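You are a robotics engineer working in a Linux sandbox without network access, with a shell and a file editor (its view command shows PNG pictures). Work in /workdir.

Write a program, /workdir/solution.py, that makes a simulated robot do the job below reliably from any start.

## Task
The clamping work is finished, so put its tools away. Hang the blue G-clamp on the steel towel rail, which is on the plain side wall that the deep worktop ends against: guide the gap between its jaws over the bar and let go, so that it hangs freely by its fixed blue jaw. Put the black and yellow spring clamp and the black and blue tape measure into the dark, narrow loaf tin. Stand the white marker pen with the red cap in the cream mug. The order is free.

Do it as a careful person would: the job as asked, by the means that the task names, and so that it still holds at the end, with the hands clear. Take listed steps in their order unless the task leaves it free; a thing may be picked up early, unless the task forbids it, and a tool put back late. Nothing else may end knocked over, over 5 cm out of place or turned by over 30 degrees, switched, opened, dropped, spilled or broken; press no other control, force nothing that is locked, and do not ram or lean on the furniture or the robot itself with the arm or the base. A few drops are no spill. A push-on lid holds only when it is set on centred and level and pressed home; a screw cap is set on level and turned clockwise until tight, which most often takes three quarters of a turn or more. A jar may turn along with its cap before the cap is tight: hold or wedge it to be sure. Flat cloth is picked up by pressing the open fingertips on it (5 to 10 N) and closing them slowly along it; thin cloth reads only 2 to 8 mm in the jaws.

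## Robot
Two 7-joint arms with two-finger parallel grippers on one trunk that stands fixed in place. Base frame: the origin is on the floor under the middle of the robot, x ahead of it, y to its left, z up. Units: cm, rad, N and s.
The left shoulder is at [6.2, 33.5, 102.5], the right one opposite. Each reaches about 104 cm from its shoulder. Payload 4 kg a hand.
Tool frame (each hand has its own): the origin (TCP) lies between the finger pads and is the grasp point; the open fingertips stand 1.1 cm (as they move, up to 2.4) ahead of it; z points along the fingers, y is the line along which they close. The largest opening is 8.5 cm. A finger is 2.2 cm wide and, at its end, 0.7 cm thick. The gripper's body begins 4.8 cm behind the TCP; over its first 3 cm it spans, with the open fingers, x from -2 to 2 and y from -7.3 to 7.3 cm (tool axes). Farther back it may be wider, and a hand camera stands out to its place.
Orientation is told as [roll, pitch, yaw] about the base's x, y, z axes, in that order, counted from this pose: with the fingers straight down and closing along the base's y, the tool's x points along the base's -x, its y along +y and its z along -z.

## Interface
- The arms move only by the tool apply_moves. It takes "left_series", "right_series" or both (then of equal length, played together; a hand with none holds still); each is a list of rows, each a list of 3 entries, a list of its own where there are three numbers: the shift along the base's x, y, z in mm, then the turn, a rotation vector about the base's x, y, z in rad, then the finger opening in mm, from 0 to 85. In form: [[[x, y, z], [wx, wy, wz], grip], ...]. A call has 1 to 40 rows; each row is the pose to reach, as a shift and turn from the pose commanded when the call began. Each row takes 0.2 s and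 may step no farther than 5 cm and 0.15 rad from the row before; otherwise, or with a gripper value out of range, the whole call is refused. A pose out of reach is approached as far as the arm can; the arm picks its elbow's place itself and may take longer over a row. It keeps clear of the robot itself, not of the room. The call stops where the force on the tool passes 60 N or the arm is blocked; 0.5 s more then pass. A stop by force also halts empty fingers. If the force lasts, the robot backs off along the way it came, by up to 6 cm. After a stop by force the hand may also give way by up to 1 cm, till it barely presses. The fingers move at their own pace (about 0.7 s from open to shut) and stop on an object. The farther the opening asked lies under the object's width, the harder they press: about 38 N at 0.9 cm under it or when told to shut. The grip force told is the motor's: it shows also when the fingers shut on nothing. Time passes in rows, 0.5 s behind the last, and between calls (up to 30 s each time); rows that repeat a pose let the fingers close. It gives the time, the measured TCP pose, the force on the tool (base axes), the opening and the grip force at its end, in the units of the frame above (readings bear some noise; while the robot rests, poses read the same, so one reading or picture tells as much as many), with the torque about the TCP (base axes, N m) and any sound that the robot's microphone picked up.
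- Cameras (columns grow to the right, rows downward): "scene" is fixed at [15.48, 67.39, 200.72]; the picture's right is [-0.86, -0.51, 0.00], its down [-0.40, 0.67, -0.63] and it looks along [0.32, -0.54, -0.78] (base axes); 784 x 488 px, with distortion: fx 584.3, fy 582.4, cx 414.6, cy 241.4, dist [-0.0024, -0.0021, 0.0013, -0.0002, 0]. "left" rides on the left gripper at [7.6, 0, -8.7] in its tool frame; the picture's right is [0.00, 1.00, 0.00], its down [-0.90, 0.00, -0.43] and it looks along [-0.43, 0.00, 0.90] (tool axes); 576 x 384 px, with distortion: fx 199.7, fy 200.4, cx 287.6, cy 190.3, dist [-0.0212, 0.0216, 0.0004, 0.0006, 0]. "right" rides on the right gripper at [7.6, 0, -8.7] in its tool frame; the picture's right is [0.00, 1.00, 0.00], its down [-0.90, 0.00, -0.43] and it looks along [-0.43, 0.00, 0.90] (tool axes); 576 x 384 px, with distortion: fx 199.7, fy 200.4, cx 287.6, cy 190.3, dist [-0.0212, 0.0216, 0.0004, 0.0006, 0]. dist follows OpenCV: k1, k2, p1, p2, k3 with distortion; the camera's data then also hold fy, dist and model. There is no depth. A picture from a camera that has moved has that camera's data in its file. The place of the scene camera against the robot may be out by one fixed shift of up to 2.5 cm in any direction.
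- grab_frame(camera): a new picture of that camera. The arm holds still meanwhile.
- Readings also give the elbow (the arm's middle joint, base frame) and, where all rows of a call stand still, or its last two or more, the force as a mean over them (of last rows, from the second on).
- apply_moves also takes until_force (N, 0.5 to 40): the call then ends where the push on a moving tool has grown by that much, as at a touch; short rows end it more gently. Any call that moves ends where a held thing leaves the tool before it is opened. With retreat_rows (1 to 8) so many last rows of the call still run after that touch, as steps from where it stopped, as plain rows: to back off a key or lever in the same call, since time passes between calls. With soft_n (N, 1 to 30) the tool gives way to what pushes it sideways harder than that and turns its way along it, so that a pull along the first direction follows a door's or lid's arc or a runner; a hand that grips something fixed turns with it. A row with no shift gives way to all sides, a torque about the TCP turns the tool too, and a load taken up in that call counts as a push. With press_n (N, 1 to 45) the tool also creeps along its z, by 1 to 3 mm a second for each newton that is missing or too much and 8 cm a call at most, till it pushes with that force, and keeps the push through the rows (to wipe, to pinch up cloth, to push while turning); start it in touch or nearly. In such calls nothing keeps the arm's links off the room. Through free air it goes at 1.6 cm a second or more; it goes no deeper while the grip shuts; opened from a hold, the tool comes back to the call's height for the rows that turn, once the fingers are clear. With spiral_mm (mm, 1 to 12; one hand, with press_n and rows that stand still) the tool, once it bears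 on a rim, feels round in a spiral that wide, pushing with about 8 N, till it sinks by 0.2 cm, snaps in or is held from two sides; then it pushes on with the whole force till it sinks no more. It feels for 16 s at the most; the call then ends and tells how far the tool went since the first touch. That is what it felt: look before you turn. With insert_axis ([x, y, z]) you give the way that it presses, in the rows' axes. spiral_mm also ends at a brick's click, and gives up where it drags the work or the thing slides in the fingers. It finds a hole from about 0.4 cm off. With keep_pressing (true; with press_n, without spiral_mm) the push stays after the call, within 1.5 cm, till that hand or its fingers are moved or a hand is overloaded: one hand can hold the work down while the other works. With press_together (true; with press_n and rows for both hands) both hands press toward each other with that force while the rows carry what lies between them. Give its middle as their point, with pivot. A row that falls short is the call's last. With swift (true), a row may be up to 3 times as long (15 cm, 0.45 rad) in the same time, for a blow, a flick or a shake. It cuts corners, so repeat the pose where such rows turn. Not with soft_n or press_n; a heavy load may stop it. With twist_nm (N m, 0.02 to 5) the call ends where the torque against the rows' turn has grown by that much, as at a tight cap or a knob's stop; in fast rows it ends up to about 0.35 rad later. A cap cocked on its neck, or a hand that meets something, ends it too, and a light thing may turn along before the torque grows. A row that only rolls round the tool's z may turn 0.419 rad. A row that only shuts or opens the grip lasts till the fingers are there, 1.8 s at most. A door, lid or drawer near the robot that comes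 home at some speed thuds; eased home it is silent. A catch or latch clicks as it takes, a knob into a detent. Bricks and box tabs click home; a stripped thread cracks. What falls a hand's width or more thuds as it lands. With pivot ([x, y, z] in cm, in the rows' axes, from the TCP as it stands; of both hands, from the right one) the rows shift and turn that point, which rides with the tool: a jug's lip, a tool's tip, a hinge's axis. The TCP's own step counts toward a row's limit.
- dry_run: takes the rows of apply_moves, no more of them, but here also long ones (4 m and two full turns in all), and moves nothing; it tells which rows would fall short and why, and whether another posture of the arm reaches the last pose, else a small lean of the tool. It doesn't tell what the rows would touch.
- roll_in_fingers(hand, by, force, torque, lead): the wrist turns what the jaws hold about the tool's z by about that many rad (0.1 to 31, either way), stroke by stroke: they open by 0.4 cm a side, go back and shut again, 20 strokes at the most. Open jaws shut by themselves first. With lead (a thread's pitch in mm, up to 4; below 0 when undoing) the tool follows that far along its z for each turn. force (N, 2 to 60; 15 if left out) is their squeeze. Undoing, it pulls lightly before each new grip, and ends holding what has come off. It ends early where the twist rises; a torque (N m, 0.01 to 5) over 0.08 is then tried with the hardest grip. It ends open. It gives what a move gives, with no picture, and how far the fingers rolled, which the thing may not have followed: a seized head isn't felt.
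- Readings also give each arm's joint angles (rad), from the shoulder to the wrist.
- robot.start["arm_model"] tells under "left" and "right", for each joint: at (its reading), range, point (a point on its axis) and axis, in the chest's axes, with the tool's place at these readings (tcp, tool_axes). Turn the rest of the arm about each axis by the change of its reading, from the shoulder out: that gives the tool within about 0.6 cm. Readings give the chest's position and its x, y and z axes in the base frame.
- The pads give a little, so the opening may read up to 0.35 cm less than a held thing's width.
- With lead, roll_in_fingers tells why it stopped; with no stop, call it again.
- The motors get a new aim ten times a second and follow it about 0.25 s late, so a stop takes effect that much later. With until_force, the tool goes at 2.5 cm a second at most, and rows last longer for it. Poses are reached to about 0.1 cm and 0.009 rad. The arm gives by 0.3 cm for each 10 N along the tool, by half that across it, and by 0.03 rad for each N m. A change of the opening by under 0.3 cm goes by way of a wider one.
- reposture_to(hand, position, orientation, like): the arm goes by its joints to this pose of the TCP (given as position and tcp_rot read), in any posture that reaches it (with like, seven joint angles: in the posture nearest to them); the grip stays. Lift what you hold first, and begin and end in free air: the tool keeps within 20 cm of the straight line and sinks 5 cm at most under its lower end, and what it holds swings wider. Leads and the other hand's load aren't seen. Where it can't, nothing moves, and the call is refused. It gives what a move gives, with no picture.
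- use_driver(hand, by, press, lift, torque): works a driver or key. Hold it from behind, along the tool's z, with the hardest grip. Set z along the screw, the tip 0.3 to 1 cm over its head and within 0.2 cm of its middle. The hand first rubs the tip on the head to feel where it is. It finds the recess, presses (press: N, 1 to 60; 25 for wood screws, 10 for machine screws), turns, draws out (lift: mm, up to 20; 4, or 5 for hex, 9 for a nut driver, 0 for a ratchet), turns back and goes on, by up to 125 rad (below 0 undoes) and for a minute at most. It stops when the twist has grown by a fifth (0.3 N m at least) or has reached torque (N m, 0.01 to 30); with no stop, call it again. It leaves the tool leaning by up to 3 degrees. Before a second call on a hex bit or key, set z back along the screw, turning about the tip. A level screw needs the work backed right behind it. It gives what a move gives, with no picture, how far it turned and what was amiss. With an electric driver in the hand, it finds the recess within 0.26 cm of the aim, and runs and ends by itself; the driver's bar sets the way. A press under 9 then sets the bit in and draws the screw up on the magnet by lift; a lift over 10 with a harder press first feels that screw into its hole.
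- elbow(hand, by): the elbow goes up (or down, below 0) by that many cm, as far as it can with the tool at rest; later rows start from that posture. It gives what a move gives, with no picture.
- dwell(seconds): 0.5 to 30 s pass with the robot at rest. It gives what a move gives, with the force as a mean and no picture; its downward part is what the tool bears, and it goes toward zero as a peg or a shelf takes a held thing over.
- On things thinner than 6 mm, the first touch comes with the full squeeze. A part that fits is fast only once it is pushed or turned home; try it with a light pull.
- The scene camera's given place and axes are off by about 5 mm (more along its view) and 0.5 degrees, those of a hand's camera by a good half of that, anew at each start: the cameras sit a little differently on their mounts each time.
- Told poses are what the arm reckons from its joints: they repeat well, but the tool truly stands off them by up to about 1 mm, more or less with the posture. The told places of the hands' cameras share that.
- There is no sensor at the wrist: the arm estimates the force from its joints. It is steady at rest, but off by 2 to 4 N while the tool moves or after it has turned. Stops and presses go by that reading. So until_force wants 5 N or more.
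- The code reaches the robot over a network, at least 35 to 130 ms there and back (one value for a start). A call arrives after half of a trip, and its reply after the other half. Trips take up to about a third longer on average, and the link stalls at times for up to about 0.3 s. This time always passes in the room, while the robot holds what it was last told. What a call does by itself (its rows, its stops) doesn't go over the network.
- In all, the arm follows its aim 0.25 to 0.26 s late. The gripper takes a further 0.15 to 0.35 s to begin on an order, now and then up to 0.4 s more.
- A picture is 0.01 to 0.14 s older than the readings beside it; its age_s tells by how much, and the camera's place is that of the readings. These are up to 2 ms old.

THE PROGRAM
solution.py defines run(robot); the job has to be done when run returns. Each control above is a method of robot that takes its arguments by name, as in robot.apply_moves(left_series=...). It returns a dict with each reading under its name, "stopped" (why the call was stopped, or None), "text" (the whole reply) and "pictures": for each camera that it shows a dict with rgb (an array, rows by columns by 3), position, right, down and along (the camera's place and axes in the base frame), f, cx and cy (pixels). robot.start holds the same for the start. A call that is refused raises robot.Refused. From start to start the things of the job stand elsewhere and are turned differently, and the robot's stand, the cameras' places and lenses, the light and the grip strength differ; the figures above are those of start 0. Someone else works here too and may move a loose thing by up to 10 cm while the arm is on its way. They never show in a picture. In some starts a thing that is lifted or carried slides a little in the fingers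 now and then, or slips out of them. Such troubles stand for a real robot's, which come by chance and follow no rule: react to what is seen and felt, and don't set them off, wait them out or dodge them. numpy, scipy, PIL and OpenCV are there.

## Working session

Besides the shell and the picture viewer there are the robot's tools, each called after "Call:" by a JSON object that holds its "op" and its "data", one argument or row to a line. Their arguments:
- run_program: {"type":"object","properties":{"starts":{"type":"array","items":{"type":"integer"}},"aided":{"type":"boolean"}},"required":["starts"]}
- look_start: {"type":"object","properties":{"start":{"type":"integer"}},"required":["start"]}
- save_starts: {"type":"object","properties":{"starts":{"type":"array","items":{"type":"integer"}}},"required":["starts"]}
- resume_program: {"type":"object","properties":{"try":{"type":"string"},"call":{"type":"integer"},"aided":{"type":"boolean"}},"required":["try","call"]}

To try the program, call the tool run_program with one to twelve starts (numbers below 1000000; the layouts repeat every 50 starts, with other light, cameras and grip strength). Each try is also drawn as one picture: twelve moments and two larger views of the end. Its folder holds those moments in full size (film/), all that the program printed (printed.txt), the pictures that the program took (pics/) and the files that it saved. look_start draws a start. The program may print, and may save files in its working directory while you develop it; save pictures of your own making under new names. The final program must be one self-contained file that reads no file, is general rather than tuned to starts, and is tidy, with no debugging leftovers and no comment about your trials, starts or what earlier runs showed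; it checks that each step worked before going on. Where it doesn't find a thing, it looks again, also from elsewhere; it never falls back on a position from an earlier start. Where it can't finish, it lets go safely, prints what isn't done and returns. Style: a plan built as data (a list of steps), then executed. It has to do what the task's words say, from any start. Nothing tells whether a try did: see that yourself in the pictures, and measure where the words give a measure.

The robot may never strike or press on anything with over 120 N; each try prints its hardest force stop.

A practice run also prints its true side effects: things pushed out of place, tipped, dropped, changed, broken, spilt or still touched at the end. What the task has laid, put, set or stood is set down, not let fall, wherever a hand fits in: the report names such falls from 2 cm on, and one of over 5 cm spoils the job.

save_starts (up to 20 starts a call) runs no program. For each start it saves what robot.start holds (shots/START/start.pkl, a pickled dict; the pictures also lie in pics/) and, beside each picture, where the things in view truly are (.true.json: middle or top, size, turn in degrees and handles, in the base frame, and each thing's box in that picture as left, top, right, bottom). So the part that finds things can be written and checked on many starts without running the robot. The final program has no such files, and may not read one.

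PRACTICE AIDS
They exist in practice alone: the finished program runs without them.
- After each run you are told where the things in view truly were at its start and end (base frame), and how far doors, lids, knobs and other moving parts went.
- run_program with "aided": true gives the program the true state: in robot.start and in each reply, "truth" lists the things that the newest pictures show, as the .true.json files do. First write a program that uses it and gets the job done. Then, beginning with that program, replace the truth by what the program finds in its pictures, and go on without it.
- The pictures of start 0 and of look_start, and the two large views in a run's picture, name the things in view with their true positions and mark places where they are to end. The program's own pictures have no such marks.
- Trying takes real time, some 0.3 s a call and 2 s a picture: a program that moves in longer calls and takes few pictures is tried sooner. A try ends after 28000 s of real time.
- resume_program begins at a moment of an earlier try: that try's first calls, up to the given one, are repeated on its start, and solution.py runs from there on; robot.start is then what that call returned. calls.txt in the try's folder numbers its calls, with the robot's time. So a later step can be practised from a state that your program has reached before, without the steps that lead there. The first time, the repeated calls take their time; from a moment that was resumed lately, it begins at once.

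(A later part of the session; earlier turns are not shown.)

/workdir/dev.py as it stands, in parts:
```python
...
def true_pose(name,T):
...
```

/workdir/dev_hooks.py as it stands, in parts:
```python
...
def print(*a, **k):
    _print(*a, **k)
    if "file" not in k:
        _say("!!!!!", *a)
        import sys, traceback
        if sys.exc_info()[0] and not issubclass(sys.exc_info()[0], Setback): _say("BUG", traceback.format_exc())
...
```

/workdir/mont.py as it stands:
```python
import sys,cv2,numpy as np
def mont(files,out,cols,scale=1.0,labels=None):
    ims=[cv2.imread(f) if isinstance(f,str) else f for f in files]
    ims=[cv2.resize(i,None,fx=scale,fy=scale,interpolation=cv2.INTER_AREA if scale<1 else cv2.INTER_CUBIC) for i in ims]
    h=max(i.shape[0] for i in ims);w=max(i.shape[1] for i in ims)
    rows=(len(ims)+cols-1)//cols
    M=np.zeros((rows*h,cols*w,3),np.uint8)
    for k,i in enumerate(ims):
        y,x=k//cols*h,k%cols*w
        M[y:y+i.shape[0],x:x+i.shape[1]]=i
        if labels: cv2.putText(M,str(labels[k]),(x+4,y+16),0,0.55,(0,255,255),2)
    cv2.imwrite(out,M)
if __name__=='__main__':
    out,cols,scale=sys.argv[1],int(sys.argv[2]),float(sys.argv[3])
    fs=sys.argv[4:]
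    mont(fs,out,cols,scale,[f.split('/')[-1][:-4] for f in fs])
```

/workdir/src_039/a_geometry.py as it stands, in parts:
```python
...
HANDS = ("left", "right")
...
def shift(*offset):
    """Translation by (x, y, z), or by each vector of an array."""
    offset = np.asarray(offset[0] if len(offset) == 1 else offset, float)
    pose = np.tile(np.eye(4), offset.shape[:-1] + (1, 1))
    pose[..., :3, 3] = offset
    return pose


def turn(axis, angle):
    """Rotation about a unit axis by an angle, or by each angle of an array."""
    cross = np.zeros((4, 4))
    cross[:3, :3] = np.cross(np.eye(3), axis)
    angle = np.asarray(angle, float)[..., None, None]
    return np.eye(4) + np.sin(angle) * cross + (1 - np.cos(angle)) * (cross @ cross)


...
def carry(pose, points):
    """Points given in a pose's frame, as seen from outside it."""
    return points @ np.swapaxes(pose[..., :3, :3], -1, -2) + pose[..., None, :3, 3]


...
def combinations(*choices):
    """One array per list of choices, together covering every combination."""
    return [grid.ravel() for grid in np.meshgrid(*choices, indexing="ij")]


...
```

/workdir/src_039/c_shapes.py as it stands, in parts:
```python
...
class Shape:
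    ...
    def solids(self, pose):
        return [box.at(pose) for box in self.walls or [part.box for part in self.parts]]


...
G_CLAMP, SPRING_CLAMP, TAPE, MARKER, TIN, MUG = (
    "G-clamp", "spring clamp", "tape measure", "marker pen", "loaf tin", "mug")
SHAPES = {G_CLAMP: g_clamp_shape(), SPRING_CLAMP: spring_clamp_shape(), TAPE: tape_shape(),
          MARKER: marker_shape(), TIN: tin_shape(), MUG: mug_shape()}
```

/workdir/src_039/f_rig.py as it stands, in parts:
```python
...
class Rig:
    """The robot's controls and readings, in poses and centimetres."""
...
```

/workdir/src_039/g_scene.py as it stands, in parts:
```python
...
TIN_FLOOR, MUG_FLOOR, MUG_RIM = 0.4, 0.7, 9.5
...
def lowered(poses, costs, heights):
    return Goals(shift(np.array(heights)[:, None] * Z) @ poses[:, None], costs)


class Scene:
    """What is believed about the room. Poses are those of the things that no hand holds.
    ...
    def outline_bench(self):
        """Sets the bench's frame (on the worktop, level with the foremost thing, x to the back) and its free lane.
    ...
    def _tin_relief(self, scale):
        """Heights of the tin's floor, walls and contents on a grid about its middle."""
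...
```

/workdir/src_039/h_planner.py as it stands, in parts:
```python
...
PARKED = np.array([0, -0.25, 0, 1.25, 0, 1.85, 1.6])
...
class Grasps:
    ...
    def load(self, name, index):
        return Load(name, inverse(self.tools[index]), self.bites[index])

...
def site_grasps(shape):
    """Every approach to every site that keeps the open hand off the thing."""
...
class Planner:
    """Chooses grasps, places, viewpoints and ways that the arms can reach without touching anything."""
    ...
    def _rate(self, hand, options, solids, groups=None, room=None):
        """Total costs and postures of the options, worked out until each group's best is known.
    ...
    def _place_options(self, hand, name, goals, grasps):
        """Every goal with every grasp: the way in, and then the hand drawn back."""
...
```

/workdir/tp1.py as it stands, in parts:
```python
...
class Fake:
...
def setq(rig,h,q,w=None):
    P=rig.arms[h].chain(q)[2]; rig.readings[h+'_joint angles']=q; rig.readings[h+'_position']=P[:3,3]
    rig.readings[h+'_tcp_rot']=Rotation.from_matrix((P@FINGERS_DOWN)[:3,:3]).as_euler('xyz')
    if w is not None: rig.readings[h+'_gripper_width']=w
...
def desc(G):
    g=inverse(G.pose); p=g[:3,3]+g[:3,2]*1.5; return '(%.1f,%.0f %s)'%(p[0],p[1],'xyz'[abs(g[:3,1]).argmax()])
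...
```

```bash
cd /workdir && ls runs/039_start44/pics | grep png | tr '\n' ' '; echo; cat runs/039_start44/calls.txt | awk '{printf "%s:%s:%s ", $1,$2,substr($4,1,5)}'; echo; python -c "
import json
for t in json.load(open('shots/44/pics/000_scene.true.json'))['things']: print(t)"; du -sh runs; ls runs | wc -l
```

```text
000_left.png 000_right.png 000_scene.png 001_scene.png 006_scene.png 008_right.png 012_right.png 015_right.png 020_left.png 024_right.png 028_left.png 032_right.png 040_left.png 044_left.png 052_left.png 058_left.png 062_left.png 068_left.png 069_left.png 073_left.png 074_right.png 087_left.png 090_left.png 096_left.png 105_left.png 106_right.png 112_left.png 113_right.png 118_left.png 124_left.png 127_left.png 133_left.png 141_left.png 142_right.png 149_left.png 150_right.png 156_left.png 165_right.png 169_right.png 183_right.png 187_right.png 190_right.png 196_right.png 205_left.png 206_right.png 218_right.png 223_right.png 
1:0.4:grab_ 2:13.7:repos 3:16.0:repos 4:18.3:repos 5:18.3:grab_ 6:21.6:repos 7:21.7:grab_ 8:25.0:repos 9:27.2:repos 10:27.2:grab_ 11:30.9:repos 12:31.0:grab_ 13:34.4:repos 14:37.2:repos 15:40.0:repos 16:40.0:grab_ 17:44.3:repos 18:46.5:repos 19:46.5:grab_ 20:50.3:repos 21:51.7:repos 22:51.7:grab_ 23:55.0:repos 24:56.5:repos 25:56.5:grab_ 26:77.1:repos 27:79.7:repos 28:83.1:repos 29:85.5:repos 30:87.9:repos 31:88.0:grab_ 32:90.9:apply 33:94.6:apply 34:94.7:grab_ 35:98.1:apply 36:99.7:apply 37:101.2:apply 38:103.7:apply 39:105.3:apply 40:120.9:grab_ 41:137.7:repos 42:140.2:repos 43:142.6:repos 44:142.7:grab_ 45:145.2:apply 46:148.8:apply 47:148.8:grab_ 48:152.4:apply 49:153.9:apply 50:156.1:apply 51:157.8:apply 52:157.8:grab_ 53:159.3:grab_ 54:162.5:repos 55:163.3:repos 56:163.4:grab_ 57:163.5:grab_ 58:165.2:apply 59:167.2:apply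 60:169.3:apply 61:175.6:apply 62:176.9:dwell 63:178.3:apply 64:181.4:apply 65:183.2:apply 66:189.0:repos 67:190.4:repos 68:190.5:grab_ 69:193.0:apply 70:197.0:apply 71:197.1:grab_ 72:200.5:apply 73:202.1:apply 74:205.0:apply 75:206.9:apply 76:206.9:grab_ 77:211.3:repos 78:213.5:repos 79:215.8:repos 80:218.4:repos 81:220.6:repos 82:223.0:repos 83:223.0:grab_ 84:223.1:grab_ 85:226.0:apply 86:228.3:apply 87:231.0:apply 88:237.1:apply 89:237.1:grab_ 90:237.2:grab_ 91:239.6:apply 92:242.8:apply 93:244.3:apply 94:246.9:repos 95:247.0:grab_ 96:251.1:repos 97:253.4:repos 98:255.6:repos 99:258.4:repos 100:258.4:grab_ 101:260.8:apply 102:264.3:apply 103:264.3:grab_ 104:267.7:apply 105:269.2:apply 106:272.2:apply 107:274.1:apply 108:274.1:grab_ 109:277.6:repos 110:280.4:repos 111:283.5:repos 112:286.8:repos 113:289.1:repos 114:291.3:repos 115:291.4:grab_ 116:291.5:grab_ 117:293.1:apply 118:294.6:apply 119:296.9:apply 120:303.6:apply 121:304.9:dwell 122:305.0:grab_ 123:305.1:grab_ 124:306.8:apply 125:309.7:apply 126:311.5:apply 127:314.1:repos 128:316.3:repos 129:316.3:grab_ 130:330.2:repos 131:333.3:repos 132:336.4:repos 133:338.2:repos 134:339.5:repos 135:340.9:repos 136:342.2:repos 137:342.3:grab_ 138:344.6:apply 139:348.2:apply 140:348.2:grab_ 141:351.8:apply 142:353.3:apply 143:354.1:apply 144:355.6:apply 145:357.2:apply 146:359.4:apply 147:361.0:apply 148:362.4:apply 149:364.5:apply 150:366.9:apply 151:368.4:apply 152:370.2:repos 153:370.2:grab_ 154:384.4:repos 155:387.9:repos 156:387.9:grab_ 157:391.4:apply 158:395.5:apply 159:395.6:grab_ 160:399.6:apply 161:401.2:apply 162:407.3:apply 163:409.1:apply 164:409.1:grab_ 165:415.4:repos 166:417.8:repos 167:421.1:repos 168:424.9:repos 169:426.8:repos 170:428.0:repos 171:430.8:repos 172:430.8:grab_ 173:430.9:grab_ 174:432.9:apply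 175:434.9:apply 176:438.2:apply 177:441.2:apply 178:442.6:dwell 179:443.9:apply 180:447.0:apply 181:448.7:apply 182:451.9:repos 183:454.5:repos 184:454.6:grab_ 185:457.2:repos 186:459.7:repos 187:469.1:repos 188:472.3:repos 189:472.4:grab_ 190:481.2:repos 191:484.3:repos 
{'name': 'spring clamp', 'centre': [82.7, 4.8, 91.2], 'size': [15.2, 4.3, 2.3], 'yaw': -90.0, 'tilt': 2, 'foot_top_z': [89.9, 92.6], 'handles': [[80.5, 8.5, 91.1]], 'box': [373, 259, 387, 303]}
{'name': 'loaf tin', 'centre': [94.0, 15.0, 93.5], 'size': [25.0, 13.0, 7.0], 'yaw': -90.0, 'tilt': 0, 'foot_top_z': [90.0, 97.0], 'box': [321, 270, 388, 358]}
{'name': 'tape measure', 'centre': [79.1, 21.7, 93.3], 'size': [7.2, 3.2, 6.7], 'yaw': 77.0, 'tilt': 1, 'foot_top_z': [90.0, 96.7], 'box': [403, 303, 418, 333]}
{'name': 'marker pen', 'centre': [81.5, 44.4, 90.9], 'size': [13.5, 2.0, 1.8], 'yaw': -144.0, 'tilt': 0, 'foot_top_z': [90.0, 91.8], 'box': [419, 372, 451, 422]}
{'name': 'mug', 'top': [81.5, 55.5, 90.7], 'size': [5.1, 5.1], 'yaw': 78.0}
{'name': 'g clamp', 'centre': [89.7, -20.5, 91.3], 'size': [19.4, 9.9, 2.7], 'yaw': -165.0, 'tilt': 0, 'foot_top_z': [90.0, 92.7], 'handles': [[88.3, -24.9, 91.0]], 'box': [310, 215, 362, 253]}
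{'name': 'towel rail', 'top': [40.0, -62.5, 110.7], 'size': [1.6, 34.0], 'yaw': -90.0}
4.3G	runs
221
```

```bash
cd /workdir && sed -n 1,162p src/c_shapes.py
```

```text
# ------------------------------------------------------ the things' shapes

@dataclass
class Part:
    """A convex piece of a thing, with the names of the telling colours that it shows."""
    colour: str
    corners: np.ndarray
    box: Box


def rod(colour, start, end, width, height=None):
    """A straight piece: round if no height is given, else a bar with blunt edges."""
    start, end = np.array(start, float), np.array(end, float)
    along = unit(end - start)
    across = unit(np.cross(Z, along)) if abs(along[2]) < 0.99 else Y
    pose = shift((start + end) / 2)
    pose[:3, :3] = np.stack([along, across, np.cross(along, across)], axis=1)
    half = np.array([np.linalg.norm(end - start), width, height or width]) / 2
    angles = np.linspace(0, 2 * np.pi, 16 if width > 4 else 8, endpoint=False) + np.pi / 8
    ring = np.stack([np.cos(angles), np.sin(angles)], axis=1)
    ring = ring / np.abs(ring).max(axis=1, keepdims=True) if height or width <= 4 else ring
    corners = np.vstack([np.c_[np.full(len(ring), side), ring] for side in (-1, 1)]) * half
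    return Part(colour, carry(pose, corners), Box(pose, half, round=height is None))


def rods(colour, line, width, height):
    """Bars along a polyline in the plane z = 0, lapping a little so that bends stay closed."""
    line = np.c_[line, np.zeros(len(line))]
    return [rod(colour, a - 0.2 * unit(b - a), b + 0.2 * unit(b - a), width, height) for a, b in zip(line, line[1:])]


def block(colour, corners):
    corners = np.array(corners, float)
    low, high = corners.min(axis=0), corners.max(axis=0)
    return Part(colour, corners, Box(shift((low + high) / 2), (high - low) / 2))


@dataclass
class Site:
    """Where a thing can be pinched; bite is how far the fingertips should reach past the point."""
    point: tuple
    closing: tuple
    width: float
    bite: float
    cost: float = 0.0


@dataclass
class Shape:
    """A thing's parts, the colour to seek it by, the attitudes it can rest in and its pinch sites."""
    parts: list
    key: str
    rests: list
    sites: list = field(default_factory=list)
    walls: list = field(default_factory=list)
    weight: float = 1.0
    balance: tuple = (0, 0, 0)
    symmetric: bool = False

    def __post_init__(self):
        self.corners = np.vstack([part.corners for part in self.parts])
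        self.spans = np.cumsum([0] + [len(part.corners) for part in self.parts])
        self.middles = np.array([part.box.pose[:3, 3] for part in self.parts])
        self.colours = sorted({colour for part in self.parts for colour in part.colour.split()})
        self.paints = [[float(colour in part.colour.split()) for colour in self.colours] for part in self.parts]
        self.centre = (self.corners.min(axis=0) + self.corners.max(axis=0)) / 2
        self.radius = np.linalg.norm(self.corners - self.centre, axis=1).max()
        halfway = [(part.corners + middle) / 2 for part, middle in zip(self.parts, self.middles)]
        points = np.vstack([self.corners, self.middles] + halfway)
        spread = np.unique(np.round(points / 2.2), axis=0, return_index=True)[1]
        self.balls = np.c_[points[spread], np.full(len(spread), 0.8)]

    def solids(self, pose):
        return [box.at(pose) for box in self.walls or [part.box for part in self.parts]]


def displacement(shape, start, end):
    """How far the farthest-moved corner of a thing goes between two poses."""
    ends = [end, end @ turn(Z, np.pi)] if shape.symmetric else [end]
    return min(np.linalg.norm(carry(each, shape.corners) - carry(start, shape.corners), axis=1).max() for each in ends)


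def g_clamp_shape():
    """x runs from the screw's handle to the fixed jaw, y from the jaws to the spine."""
    line = [(-3.6, -1.2), (-3.6, 1.1), (-2.85, 3.0), (-0.95, 3.75), (6.2, 3.75), (8.1, 3.0), (8.85, 1.1), (8.85, -2.0)]
    parts = rods("blue", line, 2.2, 1.5) + [
        rod("blue", (7.6, -2.3, 0), (8.7, -2.3, 0), 2.2), rod("blue", (-4.8, -2.3, 0), (-2.5, -2.3, 0), 2.4),
        rod("steel", (-9.7, -2.3, 0), (-4.8, -2.3, 0), 1.2), rod("steel", (-2.5, -2.3, 0), (1.9, -2.3, 0), 1.2),
        rod("steel", (1.9, -2.3, 0), (2.8, -2.3, 0), 2.2), rod("steel", (-9.1, -5.0, 0), (-9.1, 1.0, 0), 0.6)]
    across_all = [Site((x, 0.98, 0), Y, 7.7, 1.8) for x in (-0.7, -0.2, 0.4)]
    on_spine = [Site((x, 3.75, 0), Y, 2.2, 1.5, 1.5) for x in (1.1, 2.4, 3.6, 4.6)]
    sites = across_all + on_spine + [Site((-3.6, 0.1, 0), X, 2.3, 1.5, 1.5)]
    rests = [shift(0, 0, 1.05) @ turn(X, roll) for roll in (-0.1, np.pi + 0.1)]
    return Shape(parts, "blue", rests, sites, weight=7.0, balance=(1.0, 0.5, 0))


def spring_clamp_shape():
    """x runs from the handles to the jaws."""
    parts = [rod("yellow", (5.5, 0, 0), (7.55, 0, 0), 1.45, 2.0), rod("", (0.6, 0, -1.1), (0.6, 0, 1.1), 1.4)]
    for side in (-1, 1):
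        parts += rods("dark", np.array([(-3.4, 3.0), (0, 2.2), (4.2, 2.0), (6.0, 1.2)]) * [1, side], 1.45, 1.9)
        parts += [rod("yellow", (-7.7, 3.9 * side, 0), (-3.1, 3.6 * side, 0), 1.15, 2.1),
                  rod("dark", (-6.3, 3.35 * side, 0), (-3.4, 2.7 * side, 0), 0.7, 1.7)]
    sites = [Site((x, side * y, 0), unit((0.23 * side, 1, 0)), 1.5, 1.1, cost)
             for side in (-1, 1) for x, y, cost in ((-2.1, 2.7, 0.0), (-5.2, 3.5, 3.5))]
    return Shape(parts, "yellow", [shift(0, 0, 1.25)], sites + [Site((1, 0, 0), Y, 5.95, 1.1, 0.3)])


def tape_shape():
    """It stands on its flat side; y is the axis of its spool."""
    arc = np.linspace(0, np.pi, 9)
    crown = [(x, y, z) for x, z in zip(3.3 * np.cos(arc) - 0.1, 3.2 * np.sin(arc) + 0.1) for y in (-1.5, 1.5)]
    base = [(x, y, -3.2) for x in np.linspace(-3.4, 3.3, 5) for y in (-1.5, 0, 1.5)]
    parts = [block("dark", crown + base),
             rod("blue", (-0.2, -1.7, 0.1), (-0.2, -1.5, 0.1), 5.2),
             rod("blue", (-0.2, 1.5, 0.1), (-0.2, 1.7, 0.1), 5.2),
             rod("blue", (1.3, 0, 3.2), (2.6, 0, 2.4), 1.5, 0.6),
             rod("", (-2.1, -1.8, 0.1), (1.7, -1.8, 0.1), 0.1, 2.3),
             rod("", (-1.2, 1.9, 0.4), (0.8, 1.9, 0.4), 0.1, 4.4)]
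    lying = [shift(0, 0, 1.7) @ turn(X, side * np.pi / 2) for side in (-1, 1)]
    sites = [Site((0, 0, 0.8), Y, 3.5, 1.7), Site((0, 0, 1.8), Y, 3.5, 1.5, 0.8),
             Site((0, 0, -0.8), X, 7.1, 1.2, 1.8), Site((0, 0, 0), Z, 6.7, 1.2, 1.2)]
    return Shape(parts, "blue", [shift(0, 0, 3.3)] + lying, sites, weight=2.0)


def marker_shape():
    """x runs from the foot to the cap."""
    parts = [rod("red", (1.9, 0, 0), (6.6, 0, 0), 1.7), rod("red red-dot", (-6.75, 0, 0), (-6.1, 0, 0), 1.4)]
    parts += [rod("white", (x, 0, 0), (x + 2.6, 0, 0), 1.6) for x in (-6.1, -3.5, -0.9)]
    sites = [Site((x, 0, 0), Y, 1.8, 1.0, cost) for x, cost in ((4.6, 0.0), (3.6, 0.1), (-4.6, 0.2))]
    return Shape(parts, "red", [shift(0, 0, 0.9)], sites, weight=0.3)


def tin_shape():
    """x runs along the tin; the origin is on the worktop."""
    def outline(x, y, z):
        return [(sx * (x - a), sy * (y - b), z)
                for sx in (-1, 1) for sy in (-1, 1) for a, b in ((0, 1), (0.3, 0.3), (1, 0))]

    parts = [block("dark", outline(10.7, 4.8, 0) + outline(12.35, 6.4, 6.9)),
             block("dark hollow", outline(11.6, 5.65, 7))]
    walls = [Box(shift(0, 0, -0.8), (11, 5, 0.2))]
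    for yaw, out, half in ((0, 11.6, 6.4), (1, 5.65, 12.35), (2, 11.6, 6.4), (3, 5.65, 12.35)):
        side = turn(Z, yaw * np.pi / 2)
        walls += [Box(side @ shift(out - 0.4, 0, 3.5) @ turn(Y, 0.16), (0.15, half, 3.5)),
                  Box(side @ shift(out + 0.38, 0, 6.7), (0.38, half, 0.3))]
    return Shape(parts, "dark", [np.eye(4)], walls=walls, symmetric=True)


def mug_shape():
    """x points to the handle; the origin is on the worktop."""
    handle = [(3.8, 0, 8.0), (6.3, 0, 7.9), (7.2, 0, 6.2), (6.3, 0, 3.6), (3.8, 0, 2.4)]
    parts = [rod("cream", (0, 0, 0.2), (0, 0, 9.5), 7.8), rod("cream shaded", (0, 0, 9.4), (0, 0, 9.5), 6.8)]
    return Shape(parts + [rod("cream", a, b, 1.4, 0.9) for a, b in zip(handle, handle[1:])], "cream", [np.eye(4)])


G_CLAMP, SPRING_CLAMP, TAPE, MARKER, TIN, MUG = (
    "G-clamp", "spring clamp", "tape measure", "marker pen", "loaf tin", "mug")
SHAPES = {G_CLAMP: g_clamp_shape(), SPRING_CLAMP: spring_clamp_shape(), TAPE: tape_shape(),
          MARKER: marker_shape(), TIN: tin_shape(), MUG: mug_shape()}
```

```bash
cd /workdir && python mont.py view/a.png 3 1.0 runs/039_start44/pics/{006_scene,040_left,044_left,058_left,062_left,068_left,069_left,073_left,074_right}.png
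```

```text
(no output)
```

View /workdir/view/a.png

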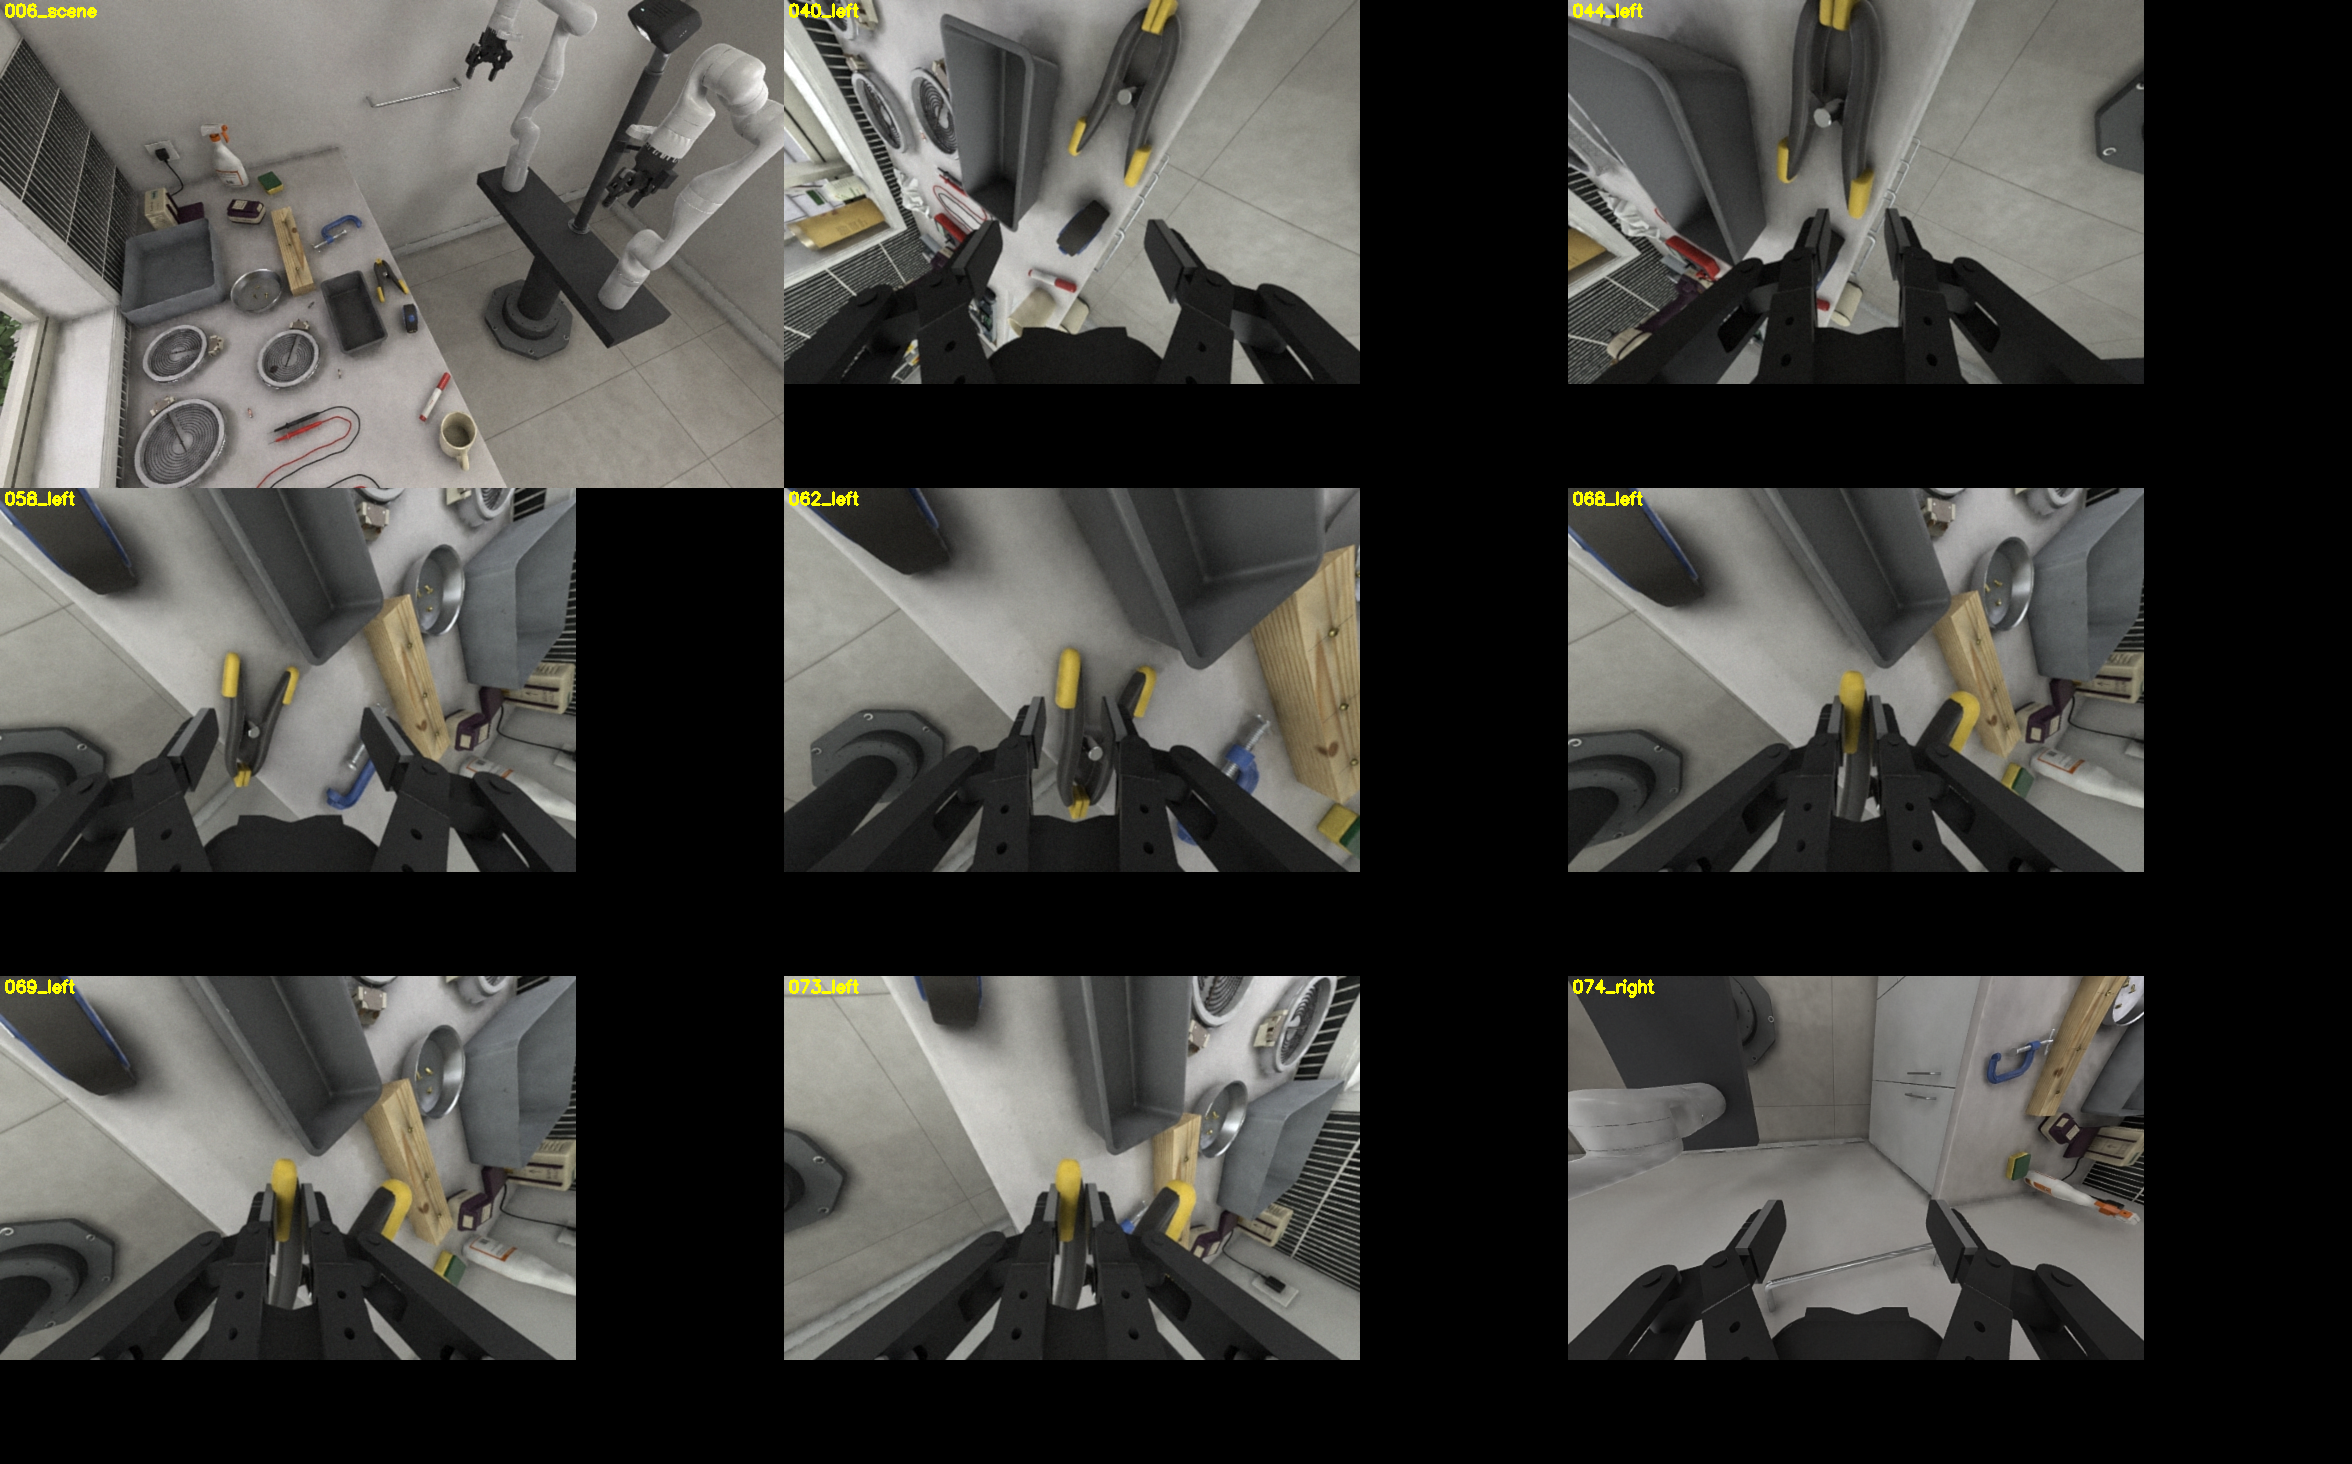

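```bash
cd /workdir && cat > tfar.py <<'EOF'
from lib import *
import lib, warnings; warnings.simplefilter("ignore")
from tp1 import Fake, setq, lean, desc
def make(s):
    d,T=load(s); rig=Rig(Fake(d)); sc=Scene()
    sc.poses={n:true_pose(n,T) for n in SHAPES if true_pose(n,T) is not None}
    sc.taken_from=dict(sc.poses); sc.last_seen=dict(sc.poses); sc.rail=true_pose('towel rail',T); sc.outline_bench(); pl=Planner(rig,sc)
    for h in HANDS: setq(rig,h,PARKED)
    return rig,sc,pl
def variant(yaws,A,B,top,maxdrop):
    def _in_tin(self,name,scale=5):
        shape, relief = SHAPES[name], self._tin_relief(scale)
        rest, yaw, a, b = combinations(range(len(shape.rests)), np.radians(yaws), np.radians(A), np.radians(B))
        attitudes = np.array(shape.rests)[rest]; heights = attitudes[:, 2, 3].copy(); attitudes[:, 2, 3] = 0
        attitudes=turn(X, a) @ turn(Y, b) @ turn(Z, yaw) @ attitudes; tilts=0.8*np.hypot(a,b)
        x, y = combinations(np.arange(-8.8, 8.9, 0.8), np.arange(-2.4, 2.5, 0.6))
        widened = cv2.dilate(relief, np.ones((7, 7)))
        poses, costs, info = [], [], []
        for k,(attitude, height, tilt) in enumerate(zip(attitudes, heights, tilts)):
            points = carry(attitude, shape.corners)
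            columns, rows = (np.round((points[:, i] + offset[:, None] + 20) * scale).astype(int) for i, offset in enumerate((x, y)))
            z, roomy_z = ((levels[rows, columns] - points[:, 2]).max(axis=1) for levels in (relief, widened))
            drop = z - TIN_FLOOR - height
            from_end = np.maximum(10.3 - abs(x) - abs(points[:, 0]).max(), 0)
            cost = tilt + (0.6 + 0.3 * drop) * drop + 0.15 * (roomy_z - z) + 0.15 * from_end
            for i in np.argsort(cost)[:top]:
                for above in (0, 1, 2, 3):
                    if drop[i] + above < maxdrop and cost[i] < 9:
                        poses.append(shift(x[i], y[i], z[i] + above) @ attitude)
                        costs.append(cost[i] + (0.8 + 0.25 * above) * above); info.append((*np.degrees([yaw[k],a[k],b[k]]),x[i],y[i],drop[i],above))
        self.info=np.array(info)
        return lowered(self.poses[TIN] @ np.reshape(poses, (-1, 4, 4)), np.array(costs), [12, 8, 4.5, 0])
    return _in_tin
V={'base':([0,180],range(-45,46,9),range(-24,25,12),40,4.4),
   'tilt':([0,180],range(-72,73,9),range(-24,25,12),40,4.4),
   'pitch':([0,180],range(-45,46,9),range(-48,49,12),40,4.4),
   'yaw':([y+o for y in (0,180) for o in (-30,-15,0,15,30)],range(-45,46,9),range(-24,25,12),20,4.4),
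   'top':([0,180],range(-45,46,9),range(-24,25,12),120,4.4),
   'drop':([0,180],range(-45,46,9),range(-24,25,12),40,4.9)}
if __name__=='__main__':
  for v in sys.argv[2:]:
    Scene._in_tin=variant(*V[v]); rig,sc,pl=make(int(sys.argv[1])); t0=time.time()
    goals=sc.goals(SPRING_CLAMP,TIN); G=pl.site_grasps[SPRING_CLAMP]; h='left'
    groups = np.tile(np.arange(len(G.costs)), len(goals.costs)); options=pl._place_options(h,SPRING_CLAMP,goals,G)
    tot=pl._rate(h,options,sc.solids(SPRING_CLAMP),groups)[0].reshape(-1,len(G.costs)); c=tot.min(axis=0)
    print(v,'goals',len(goals.costs),'grasps',len(c),'reach-ok',np.isfinite(options.costs).sum(),'feasible',np.isfinite(c).sum(),'%.0fs'%(time.time()-t0))
    for i in np.argsort(c)[:min(8,np.isfinite(c).sum())]:
        g=G.tools[i]; print('   c%.1f'%c[i],desc(G.load('',i)),'z',g[:3,2],'goal yaw,a,b,x,y,drop,above',sc.info[tot[:,i].argmin()])
EOF
(python tfar.py 44 base tilt pitch > /tmp/a.txt & python tfar.py 44 yaw top drop > /tmp/b.txt; wait); cat /tmp/a.txt /tmp/b.txt
```

```text
base goals 7324 grasps 220 reach-ok 25597 feasible 0 5s
tilt goals 10608 grasps 220 reach-ok 119866 feasible 19 6s
   c7.2 (-2.0,3 y) z [ 0.4  -0.09 -0.91] goal yaw,a,b,x,y,drop,above [ 0.   54.   12.   -1.6   1.2   2.08  2.  ]
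   c7.6 (-2.1,-3 y) z [ 0.2   0.05 -0.98] goal yaw,a,b,x,y,drop,above [180.    54.   -12.    -2.4    1.2    2.08   2.  ]
   c7.6 (-2.0,3 y) z [ 0.4  -0.09 -0.91] goal yaw,a,b,x,y,drop,above [ 0.   54.   12.   -1.6   1.8   2.08  2.  ]
   c7.7 (-2.1,3 y) z [ 0.2  -0.05 -0.98] goal yaw,a,b,x,y,drop,above [ 0.   54.   12.   -2.4   1.2   2.08  2.  ]
   c7.9 (-2.1,3 y) z [ 0.2  -0.05 -0.98] goal yaw,a,b,x,y,drop,above [ 0.   54.   12.   -1.6   1.2   2.08  2.  ]
   c9.5 (-5.1,3 y) z [ 0.4  -0.09 -0.91] goal yaw,a,b,x,y,drop,above [ 0.   54.   12.    1.6   1.8   2.08  1.  ]
   c9.7 (-5.1,3 y) z [ 0.4  -0.09 -0.91] goal yaw,a,b,x,y,drop,above [ 0.   54.   12.   -0.8   0.6   2.08  1.  ]
   c10.0 (-5.2,-3 y) z [ 0.2   0.05 -0.98] goal yaw,a,b,x,y,drop,above [180.    54.   -12.    -3.2    1.2    2.08   1.  ]
pitch goals 7866 grasps 220 reach-ok 26303 feasible 1 4s
   c10.9 (-5.2,-4 y) z [-0.2  -0.05 -0.98] goal yaw,a,b,x,y,drop,above [180.    45.   -12.    -3.2    0.     1.74   2.  ]
yaw goals 10874 grasps 220 reach-ok 51130 feasible 22 4s
   c7.4 (-2.1,-3 y) z [-0.2  -0.05 -0.98] goal yaw,a,b,x,y,drop,above [195.    45.   -12.     1.6    0.6    2.35   2.  ]
   c8.0 (-2.1,-3 y) z [ 0.  0. -1.] goal yaw,a,b,x,y,drop,above [210.    45.   -12.    -1.6   -1.2    3.23   0.  ]
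   c8.2 (-2.1,3 y) z [-0.2   0.05 -0.98] goal yaw,a,b,x,y,drop,above [-30.    45.     0.     0.     0.     2.92   1.  ]
   c8.3 (-2.1,-3 y) z [-0.2  -0.05 -0.98] goal yaw,a,b,x,y,drop,above [210.    45.     0.    -0.8    0.     2.92   1.  ]
   c8.4 (-2.0,-3 y) z [0.97 0.22 0.1 ] goal yaw,a,b,x,y,drop,above [ 30.   -36.    12.    -2.4    0.6    2.99   1.  ]
   c8.6 (-2.1,3 y) z [ 0. -0. -1.] goal yaw,a,b,x,y,drop,above [-15.    45.   -12.    -0.8   -1.2    2.14   2.  ]
   c8.7 (-5.2,-4 y) z [-0.2  -0.05 -0.98] goal yaw,a,b,x,y,drop,above [195.    45.   -12.    -1.6    0.6    2.35   0.  ]
   c9.3 (-2.2,-3 y) z [-0.4  -0.09 -0.91] goal yaw,a,b,x,y,drop,above [195.    36.    12.    -1.6   -0.6    3.33   1.  ]
top goals 7438 grasps 220 reach-ok 26645 feasible 0 3s
drop goals 9056 grasps 220 reach-ok 33598 feasible 11 4s
   c8.3 (-2.1,-3 y) z [-0.2  -0.05 -0.98] goal yaw,a,b,x,y,drop,above [180.    45.     0.    -1.6    0.     2.42   2.  ]
   c8.6 (-2.1,-3 y) z [-0.2  -0.05 -0.98] goal yaw,a,b,x,y,drop,above [180.    45.     0.    -2.4    0.     2.42   2.  ]
   c9.7 (-2.1,3 y) z [ 0. -0. -1.] goal yaw,a,b,x,y,drop,above [  0.    45.   -12.    -2.4   -0.6    3.53   1.  ]
   c10.6 (-5.2,-4 y) z [-0.2  -0.05 -0.98] goal yaw,a,b,x,y,drop,above [180.    45.   -12.    -3.2    0.     1.74   2.  ]
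   c11.7 (-5.3,-4 y) z [-0.4  -0.09 -0.91] goal yaw,a,b,x,y,drop,above [180.    45.     0.    -2.4   -0.6    2.42   2.  ]
   c11.8 (-5.3,-4 y) z [-0.4  -0.09 -0.91] goal yaw,a,b,x,y,drop,above [180.    45.     0.     2.4   -0.6    2.42   2.  ]
   c12.1 (-5.2,-4 y) z [-0.2  -0.05 -0.98] goal yaw,a,b,x,y,drop,above [180.    45.     0.    -3.2   -1.2    2.42   2.  ]
   c12.7 (-5.2,4 y) z [-0.2   0.05 -0.98] goal yaw,a,b,x,y,drop,above [  0.    45.   -12.    -1.6   -0.6    3.53   1.  ]
```

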